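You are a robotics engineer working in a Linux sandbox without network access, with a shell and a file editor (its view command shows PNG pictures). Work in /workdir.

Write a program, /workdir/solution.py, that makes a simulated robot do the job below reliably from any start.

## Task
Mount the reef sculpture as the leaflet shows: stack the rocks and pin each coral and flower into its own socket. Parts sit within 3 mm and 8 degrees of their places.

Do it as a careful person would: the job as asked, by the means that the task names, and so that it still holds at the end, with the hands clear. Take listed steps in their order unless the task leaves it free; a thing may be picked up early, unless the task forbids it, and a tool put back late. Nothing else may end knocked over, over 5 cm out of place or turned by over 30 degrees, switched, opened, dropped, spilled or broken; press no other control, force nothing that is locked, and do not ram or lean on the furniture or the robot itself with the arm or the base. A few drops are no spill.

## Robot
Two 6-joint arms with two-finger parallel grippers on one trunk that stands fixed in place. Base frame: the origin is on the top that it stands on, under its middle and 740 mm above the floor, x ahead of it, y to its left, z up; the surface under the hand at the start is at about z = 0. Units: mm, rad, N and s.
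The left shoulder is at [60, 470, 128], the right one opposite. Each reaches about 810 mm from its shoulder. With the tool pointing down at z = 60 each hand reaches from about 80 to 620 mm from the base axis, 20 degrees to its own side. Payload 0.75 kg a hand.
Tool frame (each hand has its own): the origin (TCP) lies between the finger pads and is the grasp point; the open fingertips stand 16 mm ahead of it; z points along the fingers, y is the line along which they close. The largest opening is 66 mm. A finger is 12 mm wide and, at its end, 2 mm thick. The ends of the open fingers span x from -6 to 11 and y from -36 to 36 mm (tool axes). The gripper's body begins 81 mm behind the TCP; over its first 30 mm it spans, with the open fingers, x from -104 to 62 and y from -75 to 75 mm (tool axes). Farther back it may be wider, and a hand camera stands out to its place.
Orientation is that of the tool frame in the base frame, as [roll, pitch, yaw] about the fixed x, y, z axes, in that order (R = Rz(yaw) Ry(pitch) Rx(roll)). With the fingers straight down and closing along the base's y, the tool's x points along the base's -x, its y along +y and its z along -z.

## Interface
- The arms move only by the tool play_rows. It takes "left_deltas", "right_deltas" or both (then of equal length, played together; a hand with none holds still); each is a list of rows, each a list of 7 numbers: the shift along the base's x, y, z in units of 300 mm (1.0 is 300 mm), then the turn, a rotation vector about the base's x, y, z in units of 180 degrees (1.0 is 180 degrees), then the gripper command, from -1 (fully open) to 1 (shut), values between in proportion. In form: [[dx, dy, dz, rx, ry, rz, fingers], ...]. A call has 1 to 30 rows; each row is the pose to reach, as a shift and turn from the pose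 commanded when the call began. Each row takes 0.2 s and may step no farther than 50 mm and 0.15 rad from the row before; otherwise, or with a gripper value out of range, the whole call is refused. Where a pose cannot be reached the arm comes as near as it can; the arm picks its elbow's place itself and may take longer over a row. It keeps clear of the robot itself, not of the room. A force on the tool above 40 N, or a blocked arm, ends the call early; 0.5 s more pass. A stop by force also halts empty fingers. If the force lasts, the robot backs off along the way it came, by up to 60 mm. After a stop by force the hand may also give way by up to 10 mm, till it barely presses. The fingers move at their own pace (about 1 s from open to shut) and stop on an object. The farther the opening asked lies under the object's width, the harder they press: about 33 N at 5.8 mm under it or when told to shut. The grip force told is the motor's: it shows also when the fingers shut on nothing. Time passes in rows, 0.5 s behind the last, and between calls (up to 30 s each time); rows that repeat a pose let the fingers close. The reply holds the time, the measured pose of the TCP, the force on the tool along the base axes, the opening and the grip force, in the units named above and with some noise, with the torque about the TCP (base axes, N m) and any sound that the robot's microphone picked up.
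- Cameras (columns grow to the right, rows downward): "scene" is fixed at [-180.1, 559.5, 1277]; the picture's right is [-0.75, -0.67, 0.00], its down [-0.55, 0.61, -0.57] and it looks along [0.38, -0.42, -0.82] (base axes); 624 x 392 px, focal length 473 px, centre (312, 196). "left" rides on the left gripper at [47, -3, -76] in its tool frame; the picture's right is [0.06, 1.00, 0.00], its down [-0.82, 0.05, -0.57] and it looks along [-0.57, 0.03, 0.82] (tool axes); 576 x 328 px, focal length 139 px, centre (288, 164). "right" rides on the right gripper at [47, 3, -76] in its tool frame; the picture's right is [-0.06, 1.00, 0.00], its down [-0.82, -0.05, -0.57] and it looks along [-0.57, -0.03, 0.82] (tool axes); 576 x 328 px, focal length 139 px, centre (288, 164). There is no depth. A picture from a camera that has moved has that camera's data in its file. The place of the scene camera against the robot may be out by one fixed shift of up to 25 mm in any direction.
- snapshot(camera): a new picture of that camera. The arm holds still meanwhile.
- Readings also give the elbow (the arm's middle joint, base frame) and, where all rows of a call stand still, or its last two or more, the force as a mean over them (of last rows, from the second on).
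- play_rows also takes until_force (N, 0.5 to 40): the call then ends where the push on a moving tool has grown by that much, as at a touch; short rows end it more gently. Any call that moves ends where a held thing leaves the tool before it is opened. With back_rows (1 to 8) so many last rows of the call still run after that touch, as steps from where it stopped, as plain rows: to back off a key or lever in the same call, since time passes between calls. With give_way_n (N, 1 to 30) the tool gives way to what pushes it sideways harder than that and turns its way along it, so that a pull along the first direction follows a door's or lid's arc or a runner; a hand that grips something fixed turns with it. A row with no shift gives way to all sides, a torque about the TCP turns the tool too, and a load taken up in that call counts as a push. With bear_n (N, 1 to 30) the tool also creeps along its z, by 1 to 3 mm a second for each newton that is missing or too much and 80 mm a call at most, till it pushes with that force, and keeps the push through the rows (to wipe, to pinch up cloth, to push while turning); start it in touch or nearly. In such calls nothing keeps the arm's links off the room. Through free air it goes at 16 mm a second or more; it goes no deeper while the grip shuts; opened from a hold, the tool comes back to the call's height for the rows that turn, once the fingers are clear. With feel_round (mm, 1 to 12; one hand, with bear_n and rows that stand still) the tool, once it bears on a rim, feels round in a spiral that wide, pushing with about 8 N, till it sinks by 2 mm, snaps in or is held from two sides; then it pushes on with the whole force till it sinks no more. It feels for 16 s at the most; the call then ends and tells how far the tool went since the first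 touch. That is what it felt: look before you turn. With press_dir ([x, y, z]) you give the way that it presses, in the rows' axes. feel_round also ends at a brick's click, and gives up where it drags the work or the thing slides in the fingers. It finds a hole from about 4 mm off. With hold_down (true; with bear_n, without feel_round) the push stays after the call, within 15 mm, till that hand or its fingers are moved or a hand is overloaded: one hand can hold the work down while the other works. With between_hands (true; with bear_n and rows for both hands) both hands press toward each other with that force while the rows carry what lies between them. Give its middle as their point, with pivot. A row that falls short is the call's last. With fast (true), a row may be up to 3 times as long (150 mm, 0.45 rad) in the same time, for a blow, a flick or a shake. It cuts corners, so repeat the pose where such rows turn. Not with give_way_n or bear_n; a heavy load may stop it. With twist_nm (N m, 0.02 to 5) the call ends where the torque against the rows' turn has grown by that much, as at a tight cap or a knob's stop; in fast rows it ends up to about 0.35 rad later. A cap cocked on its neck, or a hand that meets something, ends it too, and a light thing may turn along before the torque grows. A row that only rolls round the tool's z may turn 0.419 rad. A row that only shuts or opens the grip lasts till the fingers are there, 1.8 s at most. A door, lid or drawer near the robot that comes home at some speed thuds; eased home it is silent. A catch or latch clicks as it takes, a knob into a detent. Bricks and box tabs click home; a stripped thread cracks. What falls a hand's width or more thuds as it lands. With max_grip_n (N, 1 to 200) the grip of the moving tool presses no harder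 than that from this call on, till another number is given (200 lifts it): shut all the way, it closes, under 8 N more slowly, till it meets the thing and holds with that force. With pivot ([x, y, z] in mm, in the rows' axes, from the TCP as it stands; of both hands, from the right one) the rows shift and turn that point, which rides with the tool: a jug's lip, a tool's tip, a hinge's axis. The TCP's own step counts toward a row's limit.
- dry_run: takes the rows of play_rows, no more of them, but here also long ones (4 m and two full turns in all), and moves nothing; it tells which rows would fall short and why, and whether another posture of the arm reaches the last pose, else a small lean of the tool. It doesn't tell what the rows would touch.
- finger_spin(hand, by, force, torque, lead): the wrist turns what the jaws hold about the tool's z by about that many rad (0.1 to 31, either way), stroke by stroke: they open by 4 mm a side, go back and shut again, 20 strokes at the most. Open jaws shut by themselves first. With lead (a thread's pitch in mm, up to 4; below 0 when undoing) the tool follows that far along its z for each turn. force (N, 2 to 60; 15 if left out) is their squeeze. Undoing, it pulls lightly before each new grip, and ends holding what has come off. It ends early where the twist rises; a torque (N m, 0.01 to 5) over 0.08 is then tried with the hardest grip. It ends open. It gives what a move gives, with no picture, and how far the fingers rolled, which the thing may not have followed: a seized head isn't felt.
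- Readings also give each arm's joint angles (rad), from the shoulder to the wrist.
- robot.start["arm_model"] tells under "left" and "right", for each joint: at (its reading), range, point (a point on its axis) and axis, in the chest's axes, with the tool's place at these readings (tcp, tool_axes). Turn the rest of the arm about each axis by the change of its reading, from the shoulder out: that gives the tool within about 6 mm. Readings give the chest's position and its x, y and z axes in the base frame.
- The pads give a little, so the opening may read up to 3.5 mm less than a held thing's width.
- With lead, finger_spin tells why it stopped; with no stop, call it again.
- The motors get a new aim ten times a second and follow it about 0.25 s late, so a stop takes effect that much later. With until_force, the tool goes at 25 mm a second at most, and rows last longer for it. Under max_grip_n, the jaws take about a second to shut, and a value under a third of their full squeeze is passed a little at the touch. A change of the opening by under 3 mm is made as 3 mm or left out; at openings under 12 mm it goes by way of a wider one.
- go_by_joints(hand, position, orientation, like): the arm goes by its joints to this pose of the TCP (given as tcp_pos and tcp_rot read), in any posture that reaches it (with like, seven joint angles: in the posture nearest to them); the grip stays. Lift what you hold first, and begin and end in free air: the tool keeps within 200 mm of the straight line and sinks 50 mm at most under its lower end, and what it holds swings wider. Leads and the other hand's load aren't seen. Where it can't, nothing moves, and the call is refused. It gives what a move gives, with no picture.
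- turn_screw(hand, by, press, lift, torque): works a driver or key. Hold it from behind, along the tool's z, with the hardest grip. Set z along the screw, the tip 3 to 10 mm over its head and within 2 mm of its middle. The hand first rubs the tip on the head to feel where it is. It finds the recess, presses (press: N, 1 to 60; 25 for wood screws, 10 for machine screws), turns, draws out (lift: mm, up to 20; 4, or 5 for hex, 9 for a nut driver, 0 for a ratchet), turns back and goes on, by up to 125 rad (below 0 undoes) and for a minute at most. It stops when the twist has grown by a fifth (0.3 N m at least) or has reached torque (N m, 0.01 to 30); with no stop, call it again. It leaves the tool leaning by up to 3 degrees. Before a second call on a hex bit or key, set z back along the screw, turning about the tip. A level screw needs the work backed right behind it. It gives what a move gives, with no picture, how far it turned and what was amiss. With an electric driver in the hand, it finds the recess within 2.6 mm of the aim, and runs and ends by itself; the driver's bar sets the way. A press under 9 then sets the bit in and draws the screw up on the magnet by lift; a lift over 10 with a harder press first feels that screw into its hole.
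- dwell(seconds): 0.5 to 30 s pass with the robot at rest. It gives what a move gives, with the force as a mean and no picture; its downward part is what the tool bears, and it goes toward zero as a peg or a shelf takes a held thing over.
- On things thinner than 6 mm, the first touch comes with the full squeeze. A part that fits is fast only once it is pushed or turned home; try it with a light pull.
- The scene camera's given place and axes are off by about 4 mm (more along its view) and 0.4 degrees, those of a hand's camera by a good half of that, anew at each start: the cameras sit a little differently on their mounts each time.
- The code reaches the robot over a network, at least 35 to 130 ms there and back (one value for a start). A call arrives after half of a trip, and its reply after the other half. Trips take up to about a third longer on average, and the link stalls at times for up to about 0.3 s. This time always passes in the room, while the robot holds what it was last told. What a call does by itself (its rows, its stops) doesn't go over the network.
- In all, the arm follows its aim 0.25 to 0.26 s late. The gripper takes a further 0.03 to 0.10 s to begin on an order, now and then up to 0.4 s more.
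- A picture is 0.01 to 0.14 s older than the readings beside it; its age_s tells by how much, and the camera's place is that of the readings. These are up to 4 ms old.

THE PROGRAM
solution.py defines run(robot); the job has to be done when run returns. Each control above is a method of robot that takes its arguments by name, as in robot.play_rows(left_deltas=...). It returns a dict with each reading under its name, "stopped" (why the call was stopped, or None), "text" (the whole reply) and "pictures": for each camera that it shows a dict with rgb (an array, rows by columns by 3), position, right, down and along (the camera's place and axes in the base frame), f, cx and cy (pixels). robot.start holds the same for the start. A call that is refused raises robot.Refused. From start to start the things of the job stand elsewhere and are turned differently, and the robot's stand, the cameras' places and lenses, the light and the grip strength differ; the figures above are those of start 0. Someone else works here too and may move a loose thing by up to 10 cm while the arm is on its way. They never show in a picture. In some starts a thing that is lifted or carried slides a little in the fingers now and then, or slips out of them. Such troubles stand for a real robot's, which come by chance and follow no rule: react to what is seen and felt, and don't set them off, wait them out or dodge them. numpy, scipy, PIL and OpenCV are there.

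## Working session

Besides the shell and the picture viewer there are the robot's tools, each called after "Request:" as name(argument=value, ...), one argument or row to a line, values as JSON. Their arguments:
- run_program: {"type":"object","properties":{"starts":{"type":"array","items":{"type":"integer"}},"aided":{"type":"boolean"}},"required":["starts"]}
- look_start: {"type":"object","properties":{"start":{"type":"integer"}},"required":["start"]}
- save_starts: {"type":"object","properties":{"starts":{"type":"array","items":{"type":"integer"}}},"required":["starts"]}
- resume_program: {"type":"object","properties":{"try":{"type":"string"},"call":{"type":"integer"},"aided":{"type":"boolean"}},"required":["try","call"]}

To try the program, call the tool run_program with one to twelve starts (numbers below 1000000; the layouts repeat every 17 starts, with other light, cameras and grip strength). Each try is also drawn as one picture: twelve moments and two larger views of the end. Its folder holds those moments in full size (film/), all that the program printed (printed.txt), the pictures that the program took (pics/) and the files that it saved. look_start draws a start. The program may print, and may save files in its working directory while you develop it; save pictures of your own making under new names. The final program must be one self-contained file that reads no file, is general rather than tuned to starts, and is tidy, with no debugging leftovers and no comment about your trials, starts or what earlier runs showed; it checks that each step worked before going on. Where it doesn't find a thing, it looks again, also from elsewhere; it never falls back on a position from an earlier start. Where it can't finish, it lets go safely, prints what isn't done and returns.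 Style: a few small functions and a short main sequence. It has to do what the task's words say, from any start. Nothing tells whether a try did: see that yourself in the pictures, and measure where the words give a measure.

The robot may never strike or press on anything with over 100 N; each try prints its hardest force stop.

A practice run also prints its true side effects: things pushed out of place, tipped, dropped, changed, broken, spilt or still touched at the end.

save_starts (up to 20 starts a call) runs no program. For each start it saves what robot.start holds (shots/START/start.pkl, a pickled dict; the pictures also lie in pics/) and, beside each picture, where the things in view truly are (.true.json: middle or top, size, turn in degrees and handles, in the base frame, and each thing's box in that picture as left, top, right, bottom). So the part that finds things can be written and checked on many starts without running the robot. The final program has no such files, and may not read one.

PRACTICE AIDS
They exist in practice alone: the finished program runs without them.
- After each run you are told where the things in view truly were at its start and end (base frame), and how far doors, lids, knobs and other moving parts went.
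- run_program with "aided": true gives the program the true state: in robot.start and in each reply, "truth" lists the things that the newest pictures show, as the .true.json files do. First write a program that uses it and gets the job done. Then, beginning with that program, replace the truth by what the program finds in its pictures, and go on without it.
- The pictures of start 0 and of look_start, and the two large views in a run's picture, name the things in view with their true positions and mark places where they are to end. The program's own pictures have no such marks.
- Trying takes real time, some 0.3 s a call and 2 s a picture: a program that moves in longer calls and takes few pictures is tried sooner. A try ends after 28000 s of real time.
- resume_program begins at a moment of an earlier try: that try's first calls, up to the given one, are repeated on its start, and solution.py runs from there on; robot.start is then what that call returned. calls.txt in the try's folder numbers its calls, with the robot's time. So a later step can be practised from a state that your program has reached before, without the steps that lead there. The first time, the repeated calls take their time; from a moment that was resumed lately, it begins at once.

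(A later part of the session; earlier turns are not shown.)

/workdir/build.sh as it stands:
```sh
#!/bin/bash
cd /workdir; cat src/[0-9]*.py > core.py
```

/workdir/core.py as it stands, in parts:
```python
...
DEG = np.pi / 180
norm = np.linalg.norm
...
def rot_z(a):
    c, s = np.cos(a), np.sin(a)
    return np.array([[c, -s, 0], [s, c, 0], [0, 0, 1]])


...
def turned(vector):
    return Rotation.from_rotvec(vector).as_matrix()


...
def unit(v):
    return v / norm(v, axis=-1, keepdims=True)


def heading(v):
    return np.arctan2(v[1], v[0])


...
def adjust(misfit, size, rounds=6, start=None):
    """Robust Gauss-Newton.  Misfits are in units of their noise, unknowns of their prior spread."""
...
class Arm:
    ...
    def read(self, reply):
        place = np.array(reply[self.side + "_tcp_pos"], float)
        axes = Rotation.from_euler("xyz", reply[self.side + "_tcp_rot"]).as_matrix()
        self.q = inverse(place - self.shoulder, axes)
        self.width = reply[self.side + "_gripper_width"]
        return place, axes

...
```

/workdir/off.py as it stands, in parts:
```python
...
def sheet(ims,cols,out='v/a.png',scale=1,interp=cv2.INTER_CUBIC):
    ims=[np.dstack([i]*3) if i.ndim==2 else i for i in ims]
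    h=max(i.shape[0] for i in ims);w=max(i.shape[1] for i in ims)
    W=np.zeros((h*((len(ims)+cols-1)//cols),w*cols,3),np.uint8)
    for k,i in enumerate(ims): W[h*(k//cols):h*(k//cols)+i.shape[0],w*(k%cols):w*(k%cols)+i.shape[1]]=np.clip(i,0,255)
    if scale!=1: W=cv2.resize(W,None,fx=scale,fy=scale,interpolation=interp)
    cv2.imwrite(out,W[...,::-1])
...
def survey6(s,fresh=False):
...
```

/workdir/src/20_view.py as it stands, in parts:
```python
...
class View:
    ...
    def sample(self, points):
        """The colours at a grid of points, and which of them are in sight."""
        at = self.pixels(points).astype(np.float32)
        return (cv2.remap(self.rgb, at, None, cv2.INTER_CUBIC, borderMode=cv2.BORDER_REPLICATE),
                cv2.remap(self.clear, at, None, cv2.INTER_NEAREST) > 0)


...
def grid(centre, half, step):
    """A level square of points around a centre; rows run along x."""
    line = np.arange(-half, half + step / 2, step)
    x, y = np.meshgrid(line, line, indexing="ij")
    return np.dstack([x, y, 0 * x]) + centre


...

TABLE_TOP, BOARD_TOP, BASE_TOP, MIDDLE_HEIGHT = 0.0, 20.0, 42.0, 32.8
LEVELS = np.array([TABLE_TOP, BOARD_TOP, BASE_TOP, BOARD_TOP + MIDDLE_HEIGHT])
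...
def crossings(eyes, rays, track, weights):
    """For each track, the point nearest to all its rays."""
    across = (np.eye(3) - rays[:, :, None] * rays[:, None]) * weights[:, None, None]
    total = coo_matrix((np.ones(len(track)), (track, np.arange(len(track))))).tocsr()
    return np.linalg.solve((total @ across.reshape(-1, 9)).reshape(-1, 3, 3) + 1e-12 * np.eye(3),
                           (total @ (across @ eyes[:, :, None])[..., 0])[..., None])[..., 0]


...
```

View /workdir/v/a.png

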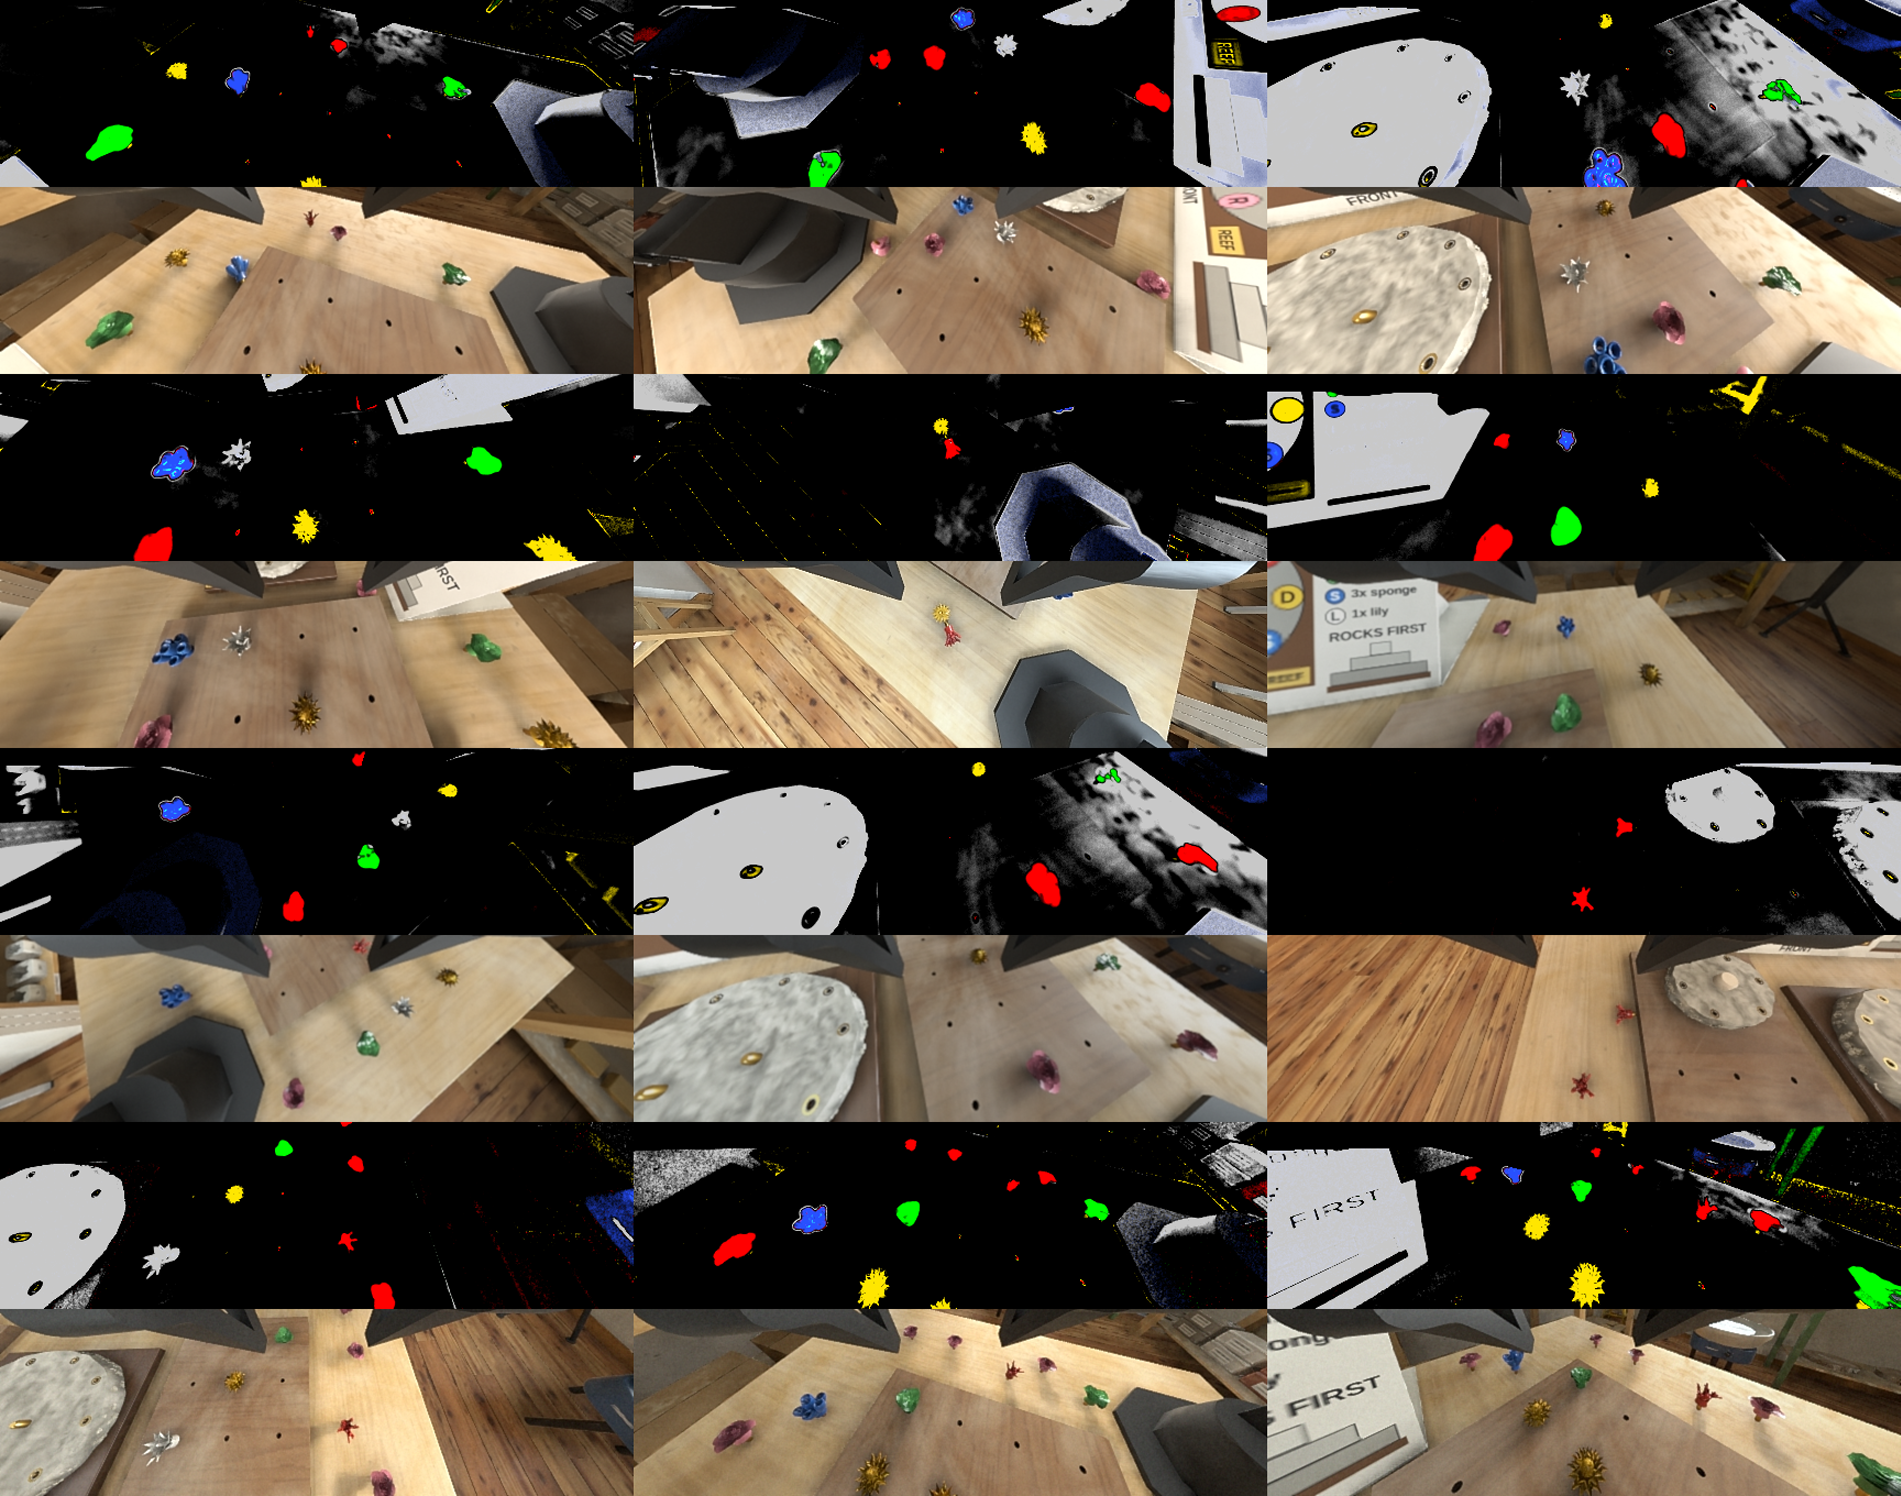

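```bash
cd /workdir; cat > src/30_find.py <<'EOF'
# ---------------------------------------------------------------- finding things by colour

TINTS = {"rose": "red", "coral": "red", "dahlia": "yellow", "frill": "green", "sponge": "blue", "lily": "white"}


def ramp(x, low, high):
    return np.clip((x - low) / (high - low), 0, 1)


def chroma(rgb, grey):
    """Redness, blueness and brightness as log ratios to the camera's grey."""
    level = np.log((rgb + np.float32(6)) / np.float32(grey + 6))
    return level[..., 0] - level[..., 1], level[..., 2] - level[..., 1], level[..., 1]


def tinted(rgb, grey, tint):
    """How far each pixel has this tint rather than that of wood or rock (0 to 1)."""
    red, blue, light = chroma(rgb, grey)
    purple = 0.75 * red + 0.66 * blue
    if tint == "red":
        return ramp(purple, 0.12, 0.36)
    if tint == "green":
        return ramp(np.minimum(0.05 - red, -purple), 0.06, 0.3)
    if tint == "blue":
        return ramp(np.minimum(blue, -red), 0.03, 0.25)
    if tint == "yellow":
        return ramp(np.minimum(-blue - 0.3 + 2 * np.minimum(red - 0.1, 0), -purple), 0.1, 0.34)
    return ramp(np.hypot(red, blue), 0.14, 0.07) * ramp(light, -0.9, -0.6)


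def blobs(view, tint):
    """Ray, angular width and pinkness of each whole patch of this tint."""
    mask = (tinted(view.rgb, view.arm.grey, tint) > 0.5).astype(np.uint8)
    count, label = cv2.connectedComponents(cv2.morphologyEx(mask, cv2.MORPH_CLOSE, np.ones((3, 3))))
    cut = set(label[cv2.erode(view.clear, np.ones((3, 3)), borderValue=0) == 0])
    area = np.bincount(label.ravel())
    for k in range(1, count):
        if k not in cut and 20 < area[k] < 6000:
            rows, columns = np.nonzero(label == k)
            rays = view.rays(np.c_[columns, rows])
            weight = (rays @ view.sight[:, 2]) ** 3 / view.focal ** 2
            red, blue, _ = chroma(view.rgb[rows, columns], view.arm.grey)
            yield unit(weight @ rays), 2 * np.sqrt(weight.sum() / np.pi), np.median(blue[red >= np.median(red)])


def coloured_spots(views, least=3):
    """Kind and place of each small coloured thing on which enough pictures agree."""
    spots = []
    for tint in dict.fromkeys(TINTS.values()):
        seen = [(k, *blob) for k, view in enumerate(views) for blob in blobs(view, tint)]
        if len(seen) < 2:
            continue
        owner, rays, widths, pinkness = map(np.array, zip(*seen))
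        eyes = np.array([v.eye for v in views])[owner]
        a, b = np.nonzero((owner[:, None] < owner) & (rays @ rays.T < 0.98)
                          & (abs(((eyes[:, None] - eyes) * unit(np.cross(rays[:, None], rays) + 1e-9)).sum(2)) < 5))
        if len(a) == 0:
            continue
        both = np.r_[a, b]
        points = crossings(eyes[both], rays[both], np.tile(np.arange(len(a)), 2), np.ones(len(both)))
        points = points[((points > [-60, -620, 0]) & (points < [780, 620, 330])).all(1)]
        depth = points @ rays.T - (eyes * rays).sum(1)
        off = norm(points[:, None] - eyes - depth[..., None] * rays, axis=2)
        votes = (off < 7) * (depth * widths > 14) * (depth * widths < 48) * (1 - off / 14)
        while len(points) and (votes > 0).sum(1).max() >= least:
            best = (votes.sum(1) * ((votes > 0).sum(1) >= least)).argmax()
            k = np.flatnonzero(votes[best])
            place = crossings(eyes[k], rays[k], 0 * k, depth[best, k] ** -2.0)[0]
            kind = next(name for name in TINTS if TINTS[name] == tint)
            spots.append(("coral" if tint == "red" and np.median(pinkness[k]) < 0.04 else kind, place, len(k)))
            votes[:, (off[best] < 18) & (depth[best] > 0)] = 0
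    return spots


EOF
./build.sh; cat >> off.py <<'EOF'
def setgrey(arms,V):
    for a in arms:
        c=[x.sample(grid([350,-40,42],25,5)) for x in V if x.arm is a];a.grey=np.median(np.vstack([k[s] for k,s in c]),0)
NM={'pinned rose':'rose','pinned tube sponge':'sponge','pinned dahlia':'dahlia','pinned lettuce coral':'frill','pinned branch coral':'coral'}
SHIFT={0:(7.5,0,0),2:(1,-3,0),7:(0,0,0),9:(-1,0,0),14:(-1.5,-1,0),15:(-4,0,0)}
EOF
cat > m5.py <<'EOF'
from off import *
for s in map(int,sys.argv[1:]):
    arms,V,T=survey6(s);setgrey(arms,V);t=time.time();S=coloured_spots(V);print('start',s,time.time()-t)
    disc=[]
    for k,p,n in S:
        p=p-SHIFT[s];m=[t for t in T if norm(p-t['centre'])<22 and t['name'] in NM]
        if p[0]>530 and abs(p[1]+60)<215 and p[2]>20: disc.append((k,p,n));continue
        print('  ',k,p.round(),n,'' if m and NM[m[0]['name']]==k else '<<<',m[0]['tilt'] if m else '',end=';')
    print('\n   missed',[t for t in T if t['name'] in NM and min(norm(p-SHIFT[s]-t['centre']) for k,p,n in S)>22])
    print('   discs',[(k[0],*p.round().astype(int).tolist(),n) for k,p,n in disc])
EOF
python m5.py 14 7 2
```

```text
start 14 1.4010839462280273
   rose [ 500. -210.   24.] 10  0;   coral [431. 514.  26.] 6  0;   coral [ 467. -546.   23.] 6  0;   rose [ 403. -530.   24.] 5 <<< ;   coral [223. 404.  13.] 4  66;   rose [ 244. -342.   32.] 4  0;   rose [ 166. -394.    3.] 3  180;   dahlia [328. 182.  33.] 12  0;   dahlia [ 393. -344.   32.] 9  0;   dahlia [ 636. -396.   25.] 7  0;   dahlia [ 251. -149.   13.] 4 <<< ;   frill [ 621. -312.   28.] 8  0;   frill [249. 259.  39.] 6  0;   frill [ 224. -508.   28.] 5  0;   sponge [ 541. -415.   17.] 8  68;   sponge [ 244. -267.   40.] 6 <<< ;   sponge [118. 322.  35.] 3  0;   lily [ 319. -267.   41.] 6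 <<< ;   lily [ 545. -420.   22.] 4 <<< 68;
   missed []
   discs [('c', 572, 44, 51, 11), ('r', 571, -25, 51, 11), ('r', 594, 45, 87, 6), ('c', 640, -82, 172, 4), ('c', 637, -27, 164, 3), ('r', 614, -56, 125, 3), ('d', 569, -101, 37, 9), ('d', 616, 122, 126, 5), ('d', 614, -104, 125, 5), ('d', 636, 45, 164, 3), ('f', 592, -27, 87, 9), ('f', 589, 99, 80, 7), ('f', 624, -149, 145, 5), ('s', 588, -81, 80, 6), ('s', 643, 98, 172, 4), ('s', 615, 73, 126, 4), ('s', 611, -150, 123, 3)]
start 7 1.269357681274414
   coral [323. 261.  35.] 13  0;   rose [ 470. -340.   31.] 9 <<< ;   rose [ 614. -310.   25.] 8  0;   coral [270. 463.  13.] 7  66;   coral [ 394. -416.   33.] 5  0;   rose [ 201. -537.   25.] 4  0;   rose [ 245. -341.   33.] 3  0;   dahlia [ 394. -341.   32.] 9  0;   dahlia [304. 444.  11.] 7  180;   dahlia [ 494. -535.   24.] 7 <<< ;   frill [242. 260.  38.] 6  0;   frill [ 469. -414.   36.] 6  0;   frill [ 319. -543.   27.] 5  0;   sponge [ 591. -425.   32.] 7  0;   sponge [168. 301.  37.] 5  0;   sponge [ 105. -337.   35.] 3 <<< ;   lily [ 394. -525.   34.] 4 <<< ;   lily [ 586. -426.   39.] 4 <<< 0;   lily [281. 303.  26.] 3 <<< ;
   missed []
   discs [('r', 570, -5, 51, 11), ('c', 570, 64, 51, 10), ('r', 591, 65, 88, 7), ('c', 637, -129, 168, 4), ('c', 640, -62, 172, 4), ('c', 637, -7, 164, 4), ('r', 615, -35, 125, 3), ('d', 613, -83, 125, 5), ('d', 613, 141, 126, 4), ('d', 561, -77, 40, 4), ('d', 635, 65, 164, 3), ('f', 591, -7, 87, 7), ('f', 587, 119, 80, 6), ('f', 623, -129, 145, 4), ('s', 586, -61, 80, 5), ('s', 614, 94, 126, 4), ('s', 641, 119, 171, 4), ('s', 610, -129, 123, 4)]
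start 2 1.27423095703125
   rose [ 428. -554.   24.] 8  0;   coral [313. 469.  26.] 7  0;   rose [ 252. -555.   24.] 6  0;   coral [ 315. -518.   24.] 6  0;   rose [ 525. -549.   23.] 6  0;   rose [ 641. -328.   24.] 5 <<< ;   coral [403. 402.  16.] 5  66;   dahlia [ 387. -344.   33.] 10  0;   dahlia [ 462. -346.   32.] 9 <<< ;   dahlia [221. 436.  25.] 5  0;   dahlia [ 246. -150.   14.] 4 <<< ;   frill [ 460. -421.   36.] 8  0;   frill [248. 259.  38.] 6  0;   frill [ 191. -512.   31.] 4  0;   sponge [ 577. -377.   32.] 9  0;   sponge [ 238. -266.   41.] 6 <<< ;   sponge [161. 372.  36.] 4  0;   lily [ 314. -267.   39.] 7 <<< ;   lily [ 585. -380.   32.] 3 <<< 0;
   missed []
   discs [('r', 563, -20, 51, 11), ('c', 565, 49, 51, 10), ('r', 586, 50, 88, 5), ('c', 633, -77, 172, 4), ('r', 607, -50, 125, 4), ('c', 629, -22, 164, 4), ('c', 629, -144, 168, 3), ('d', 556, -93, 39, 8), ('d', 609, 126, 126, 5), ('d', 630, 50, 164, 4), ('d', 605, -98, 126, 4), ('f', 584, -21, 87, 8), ('f', 583, 105, 79, 6), ('f', 616, -144, 145, 4), ('s', 579, -75, 80, 7), ('s', 609, 79, 125, 4), ('s', 636, 104, 171, 3), ('s', 603, -144, 123, 3)]
```

```bash
cd /workdir; cat > src/35_rock.py <<'EOF'
# ---------------------------------------------------------------- finding rocks by their socket rings

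def mirrored(*corners):
    return np.array(sorted({(x * a, y * b, 0.0) for x, y in corners for a in (1, -1) for b in (1, -1)}))


BASE_SOCKETS = mirrored((0, 111), (52.7, 90), (85.3, 34.3))
MIDDLE_SOCKETS = mirrored((0, 64), (43.7, 35.5))
PEAK_HEIGHT = 37.0


def ring_likeness(views, plane):
    """How much each point of a level grid looks like the middle of a dark-centred ring."""
    step = norm(plane[1, 0] - plane[0, 0])
    x, y, _ = grid(0, step * round(9 / step), step).T
    radius = np.hypot(x, y)
    inner = ramp(radius, 6.4, 5.6) + 1.5 * ramp(radius, 3.4, 2.6)
    around = [ramp(radius, 6.6, 7.2) * ramp(radius, 9.0, 8.4) * side for side in
              (x >= abs(y), -x >= abs(y), y >= abs(x), -y >= abs(x))]
    total, weights = np.zeros(plane.shape[:2]), np.zeros(plane.shape[:2])
    for view in views:
        distance = norm(plane - view.eye, axis=2)
        steep = (view.eye[2] - plane[..., 2]) / distance
        weight = ramp(steep, 0.45, 0.7) * ramp(distance, 330, 130)
        if weight.any():
            colours, seen = view.sample(plane)
            blue = np.log(colours[..., 2] + np.float32(25))
            middle, *rim = (cv2.filter2D(blue, -1, k / k.sum()) for k in (inner, *around))
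            weight *= cv2.erode(seen.astype(np.uint8), np.ones(radius.shape))
            total += weight * np.clip(np.min(rim, 0) - middle, -0.1, 0.8)
            weights += weight
    return total / (weights + 0.02)


def ring_near(views, guess, reach=4.0):
    """The middle of the ring near this point, or None."""
    plane = grid(guess, reach + 9, 0.5)
    score = ring_likeness(views, plane)[18:-18, 18:-18]
    i, j = np.unravel_index(score.argmax(), score.shape)
    if score[i, j] < 0.12 or min(i, j) == 0 or max(i, j) == len(score) - 1:
        return None
    weight = np.maximum(score - 0.7 * score[i, j], 0)
    return np.tensordot(weight, plane[18:-18, 18:-18], 2) / weight.sum()


def best_layout(views, sockets, guess, reach, yaws):
    """Place and yaw at which this layout of sockets lies best on the rings in the pictures."""
    rim = int(norm(sockets, axis=1).max()) + 10
    plane = grid(guess, reach + rim, 1.0)
    score = cv2.GaussianBlur(np.clip(ring_likeness(views, plane), 0, 0.3), None, 0.7)
    best = (-1.0, guess, 0.0)
    for yaw in yaws:
        total = sum(score[rim + i:i - rim, rim + j:j - rim] for i, j, _ in np.rint(sockets @ rot_z(yaw).T).astype(int))
        i, j = np.unravel_index(total.argmax(), total.shape)
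        if total[i, j] > best[0]:
            best = total[i, j], plane[rim + i, rim + j], yaw
    return best


def fit_layout(views, sockets, place, yaw):
    """Refines a layout's place and yaw on the rings in sight, and counts those that fit."""
    rings = [(s, ring_near(views, place + rot_z(yaw) @ s)) for s in sockets]
    rings = [pair for pair in rings if pair[1] is not None]
    if not rings:
        return place, yaw, 0
    model, seen = map(np.array, zip(*rings))

    def misfit(x):
        return (place + [4 * x[0], 4 * x[1], 0] + model @ rot_z(yaw + 0.01 * x[2]).T - seen)[:, :2].ravel() / 0.5

    x = adjust(misfit, 3)
    return (place + [4 * x[0], 4 * x[1], 0], yaw + 0.01 * x[2],
            int((norm(misfit(x).reshape(-1, 2), axis=1) < 3).sum()))


EOF
./build.sh; cat > m6.py <<'EOF'
from off import *
for s in map(int,sys.argv[1:]):
    arms,V,T=survey6(s);t=time.time()
    for S,g,r in ((BASE_SOCKETS,[350,0,42],200),(MIDDLE_SOCKETS,[380,300,52.8],200),(np.zeros((1,3)),[380,300,57],200)):
        sc,p,yaw=best_layout(V,S,np.array(g,float),r,np.arange(-90,90,1)*DEG);p,yaw,n=fit_layout(V,S,p,yaw);print(s,round(sc,2),p-SHIFT[s],round(yaw/DEG,2),n,round(time.time()-t,1))
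        if len(S)==1: continue
        R=[ring_near(V,p+rot_z(yaw)@k) for k in S];R=[r for r in R if r is not None]
        print('   ',np.array([abs((r-p)@rot_z(yaw))[:2] for r in R]).round(1).tolist())
        E=[]
        for v in V:
            for r in R:
                d=r-v.eye
                if norm(d)<230 and -d[2]/norm(d)>.55 and v.sample(grid(r,10,2))[1].all():
                    o=ring_near([v],r);E.append(np.r_[(o-r)@rot_z(heading(d)) if o is not None else [np.nan]*3,-d[2]/norm(d)])
        E=np.array(E);m=E[:,3]<.75
        print('    n',len(E),'lost',np.isnan(E[:,0]).sum(),'oblique',np.nanmean(E[m,:2],0),np.nanstd(E[m,:2],0),'steep',np.nanmean(E[~m,:2],0),np.nanstd(E[~m,:2],0),np.nanmax(abs(E[:,:2])).round(1))
EOF
python m6.py 14 7 2 0
```

```text
14 2.93 [350.79 -42.36  42.  ] -0.42 10 3.8
    [[85.5, 34.3], [85.5, 34.1], [52.9, 89.7], [52.9, 90.1], [0.0, 110.7], [0.2, 111.0], [52.9, 89.9], [52.5, 89.8], [85.6, 34.4], [85.8, 34.2]]
    n 33 lost 0 oblique [0.14 0.14] [0.07 0.16] steep [ 0.04 -0.01] [0.12 0.08] 0.3
14 1.78 [448.2  246.79  52.8 ] 5.71 6 6.6
    [[43.6, 35.9], [43.8, 36.1], [0.1, 64.2], [0.1, 64.0], [43.6, 35.7], [43.8, 35.8]]
    n 12 lost 0 oblique [-0.31 -0.06] [0. 0.] steep [ 0.03 -0.02] [0.08 0.12] 0.3
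14 0.3 [247.5  183.44  57.  ] -90.0 1 7.9
7 2.99 [347.87 -39.95  42.  ] 0.27 10 4.2
    [[85.6, 34.3], [85.6, 34.1], [53.0, 89.8], [53.0, 90.0], [0.0, 110.7], [0.1, 111.0], [53.1, 90.0], [52.6, 89.9], [85.7, 34.5], [85.8, 34.2]]
    n 32 lost 0 oblique [ 0.04 -0.01] [0.02 0.04] steep [0.01 0.03] [0.12 0.16] 0.6
7 1.79 [441.57 250.47  52.8 ] 6.26 6 7.5
    [[43.8, 35.9], [43.8, 35.9], [0.1, 64.1], [0.0, 64.0], [43.8, 35.6], [43.8, 35.9]]
    n 14 lost 0 oblique [0.07 0.06] [0. 0.] steep [0.02 0.01] [0.1  0.11] 0.2
7 0.3 [393.01 281.95  57.  ] -90.0 1 8.9
2 2.99 [347.68 -43.04  42.  ] -1.03 10 3.9
    [[85.8, 34.3], [85.6, 34.2], [52.9, 89.9], [53.0, 90.1], [0.1, 111.0], [0.3, 111.2], [53.1, 89.9], [52.5, 90.0], [85.6, 34.4], [85.7, 34.1]]
    n 31 lost 0 oblique [0.08 0.09] [0.14 0.19] steep [ 0.01 -0.01] [0.12 0.12] 0.4
2 1.78 [447.97 245.5   52.8 ] 5.06 6 6.8
    [[43.8, 35.8], [43.9, 35.9], [0.0, 64.3], [0.0, 64.0], [43.8, 35.7], [43.8, 35.9]]
    n 15 lost 0 oblique [0.11 0.25] [0.15 0.11] steep [-0.   -0.05] [0.17 0.16] 0.4
2 0.3 [246.98 184.02  57.  ] -90.0 1 8.1
0 2.97 [350.55 -42.34  42.  ] -0.53 10 4.0
    [[85.7, 34.3], [85.6, 34.1], [53.0, 89.9], [53.1, 90.1], [0.1, 110.9], [0.3, 111.1], [53.1, 89.9], [52.6, 90.0], [85.7, 34.4], [85.8, 34.1]]
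    n 31 lost 0 oblique [-0.06  0.  ] [0.26 0.12] steep [0.04 0.04] [0.17 0.15] 0.4
0 1.79 [448.38 246.98  52.8 ] 5.75 6 6.8
    [[43.6, 35.8], [43.8, 36.4], [0.0, 64.2], [0.1, 64.1], [43.5, 35.9], [43.8, 35.8]]
    n 13 lost 0 oblique [-0.26 -0.17] [0.06 0.04] steep [ 0.05 -0.04] [0.19 0.18] 0.5
0 0.3 [247.39 183.77  57.  ] -90.0 1 8.1
```

```bash
cd /workdir; python - <<'EOF'
s=open('src/35_rock.py').read()
s=s[:s.index('def fit_layout')]
s=s.replace("""BASE_SOCKETS = mirrored((0, 111), (52.7, 90), (85.3, 34.3))
MIDDLE_SOCKETS = mirrored((0, 64), (43.7, 35.5))
PEAK_HEIGHT = 37.0
""","""class Rock:
    \"\"\"Its pose is that of the middle of its top.\"\"\"

    def __init__(self, name, sockets, half, height):
        self.name, self.sockets, self.half, self.height = name, sockets, half, height
        self.place, self.axes = None, np.eye(3)

    def at(self, point):
        return self.place + self.axes @ point

    def yaw(self):
        return heading(self.axes[:, 0])


def kit_rocks():
    return (Rock("base", mirrored((0, 111), (52.9, 90), (85.6, 34.3)), (104, 126), BASE_TOP - PLATE_TOP),
            Rock("middle rock", mirrored((0, 64.1), (43.8, 35.8)), (62, 78), MIDDLE_HEIGHT),
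            Rock("peak rock", np.zeros((1, 3)), (27, 27), 37.0))
""")
s=s[:s.index('def best_layout')]+'''def rock_likeness(views, plane):
    """How much of the ground around each point of a level grid has the colour of rock."""
    total, count = np.zeros(plane.shape[:2]), np.zeros(plane.shape[:2])
    for view in views:
        colours, seen = view.sample(plane)
        seen &= norm(plane - view.eye, axis=2) < min(330, 1.8 * (view.eye[2] - plane[0, 0, 2]))
        total += seen * tinted(colours, view.arm.grey, "white")
        count += seen
    return cv2.blur(total / np.maximum(count, 1), (33, 33))


def best_layout(score, plane, sockets, yaws):
    """Mean score, place and axes where this layout of sockets lies best on a map of 1 mm steps."""
    rim = int(norm(sockets, axis=1).max()) + 2
    best = (-1.0, None, None)
    for yaw in yaws:
        steps = np.rint(sockets @ rot_z(yaw).T).astype(int)
        mean = sum(score[rim + i:i - rim, rim + j:j - rim] for i, j, _ in steps) / len(steps)
        i, j = np.unravel_index(mean.argmax(), mean.shape)
        if mean[i, j] > best[0]:
            best = mean[i, j], plane[rim + i, rim + j], rot_z(yaw)
    return best


def fit_rings(views, rock, spread, reach=4.0, sockets=None):
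    """Refines a rock's pose on the rings in sight, given the spread of its shift and turn.

    Returns how many of its rings were seen where they belong.
    """
    sockets = rock.sockets if sockets is None else sockets
    seen = [(k, view.eye, ring_near([view], rock.at(s), reach)) for view in views for k, s in enumerate(sockets)]
    seen = [(k, eye, unit(ring - eye)) for k, eye, ring in seen if ring is not None]
    if not seen:
        return 0
    which, eyes, rays = map(np.array, zip(*seen))

    def pose(x):
        return rock.place + x[:3] * spread[:3], turned(x[3:] * spread[3:]) @ rock.axes

    def misfit(x):
        place, axes = pose(x)
        return np.cross(place + sockets[which] @ axes.T - eyes, rays).ravel()

    x = adjust(lambda x: misfit(x) / 0.3, 6, start=adjust(lambda x: misfit(x) / 2, 6, 3))
    fitting = len(set(which[norm(misfit(x).reshape(-1, 3), axis=1) < 1.2]))
    rock.place, rock.axes = pose(x)
    return fitting


'''
s=s.replace('''    plane = grid(guess, reach + 9, 0.5)
''','''    plane = grid(guess, reach + 9, 0.5)
''')
open('src/35_rock.py','w').write(s)
s=open('src/20_view.py').read()
s=s.replace("TABLE_TOP, BOARD_TOP, BASE_TOP, MIDDLE_HEIGHT = 0.0, 20.0, 42.0, 32.8","TABLE_TOP, PLATE_TOP, BOARD_TOP, BASE_TOP, MIDDLE_HEIGHT = 0.0, 12.0, 20.0, 42.0, 32.8")
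open('src/20_view.py','w').write(s)
EOF
./build.sh; cat > m7.py <<'EOF'
from off import *
import warnings;warnings.simplefilter('ignore')
ims=[]
for s in (0,2,7,9,14,15):
    arms,V,T=survey6(s);setgrey(arms,V)
    G=grid([350,0,20],600,3)[120:290];A=[]
    for v in V:
        c,seen=v.sample(G);seen&=norm(G-v.eye,axis=2)<2.2*(v.eye[2]-20)
        A.append(np.where(seen[...,None],np.dstack(chroma(c,v.arm.grey)),np.nan))
    M=np.nan_to_num(np.nanmedian(A,0))[::-1,::-1]
    ims+=[np.dstack([128+M[...,2]*128]*3),np.dstack([128+(M[...,0]*.75+M[...,1]*.66)*900]*3),np.dstack([128+(M[...,0]*.75+M[...,1]*.66-.1*M[...,2])*700]*3)]
sheet(ims,3,scale=1.3)
EOF
python m7.py
```

```text
(no output)
```

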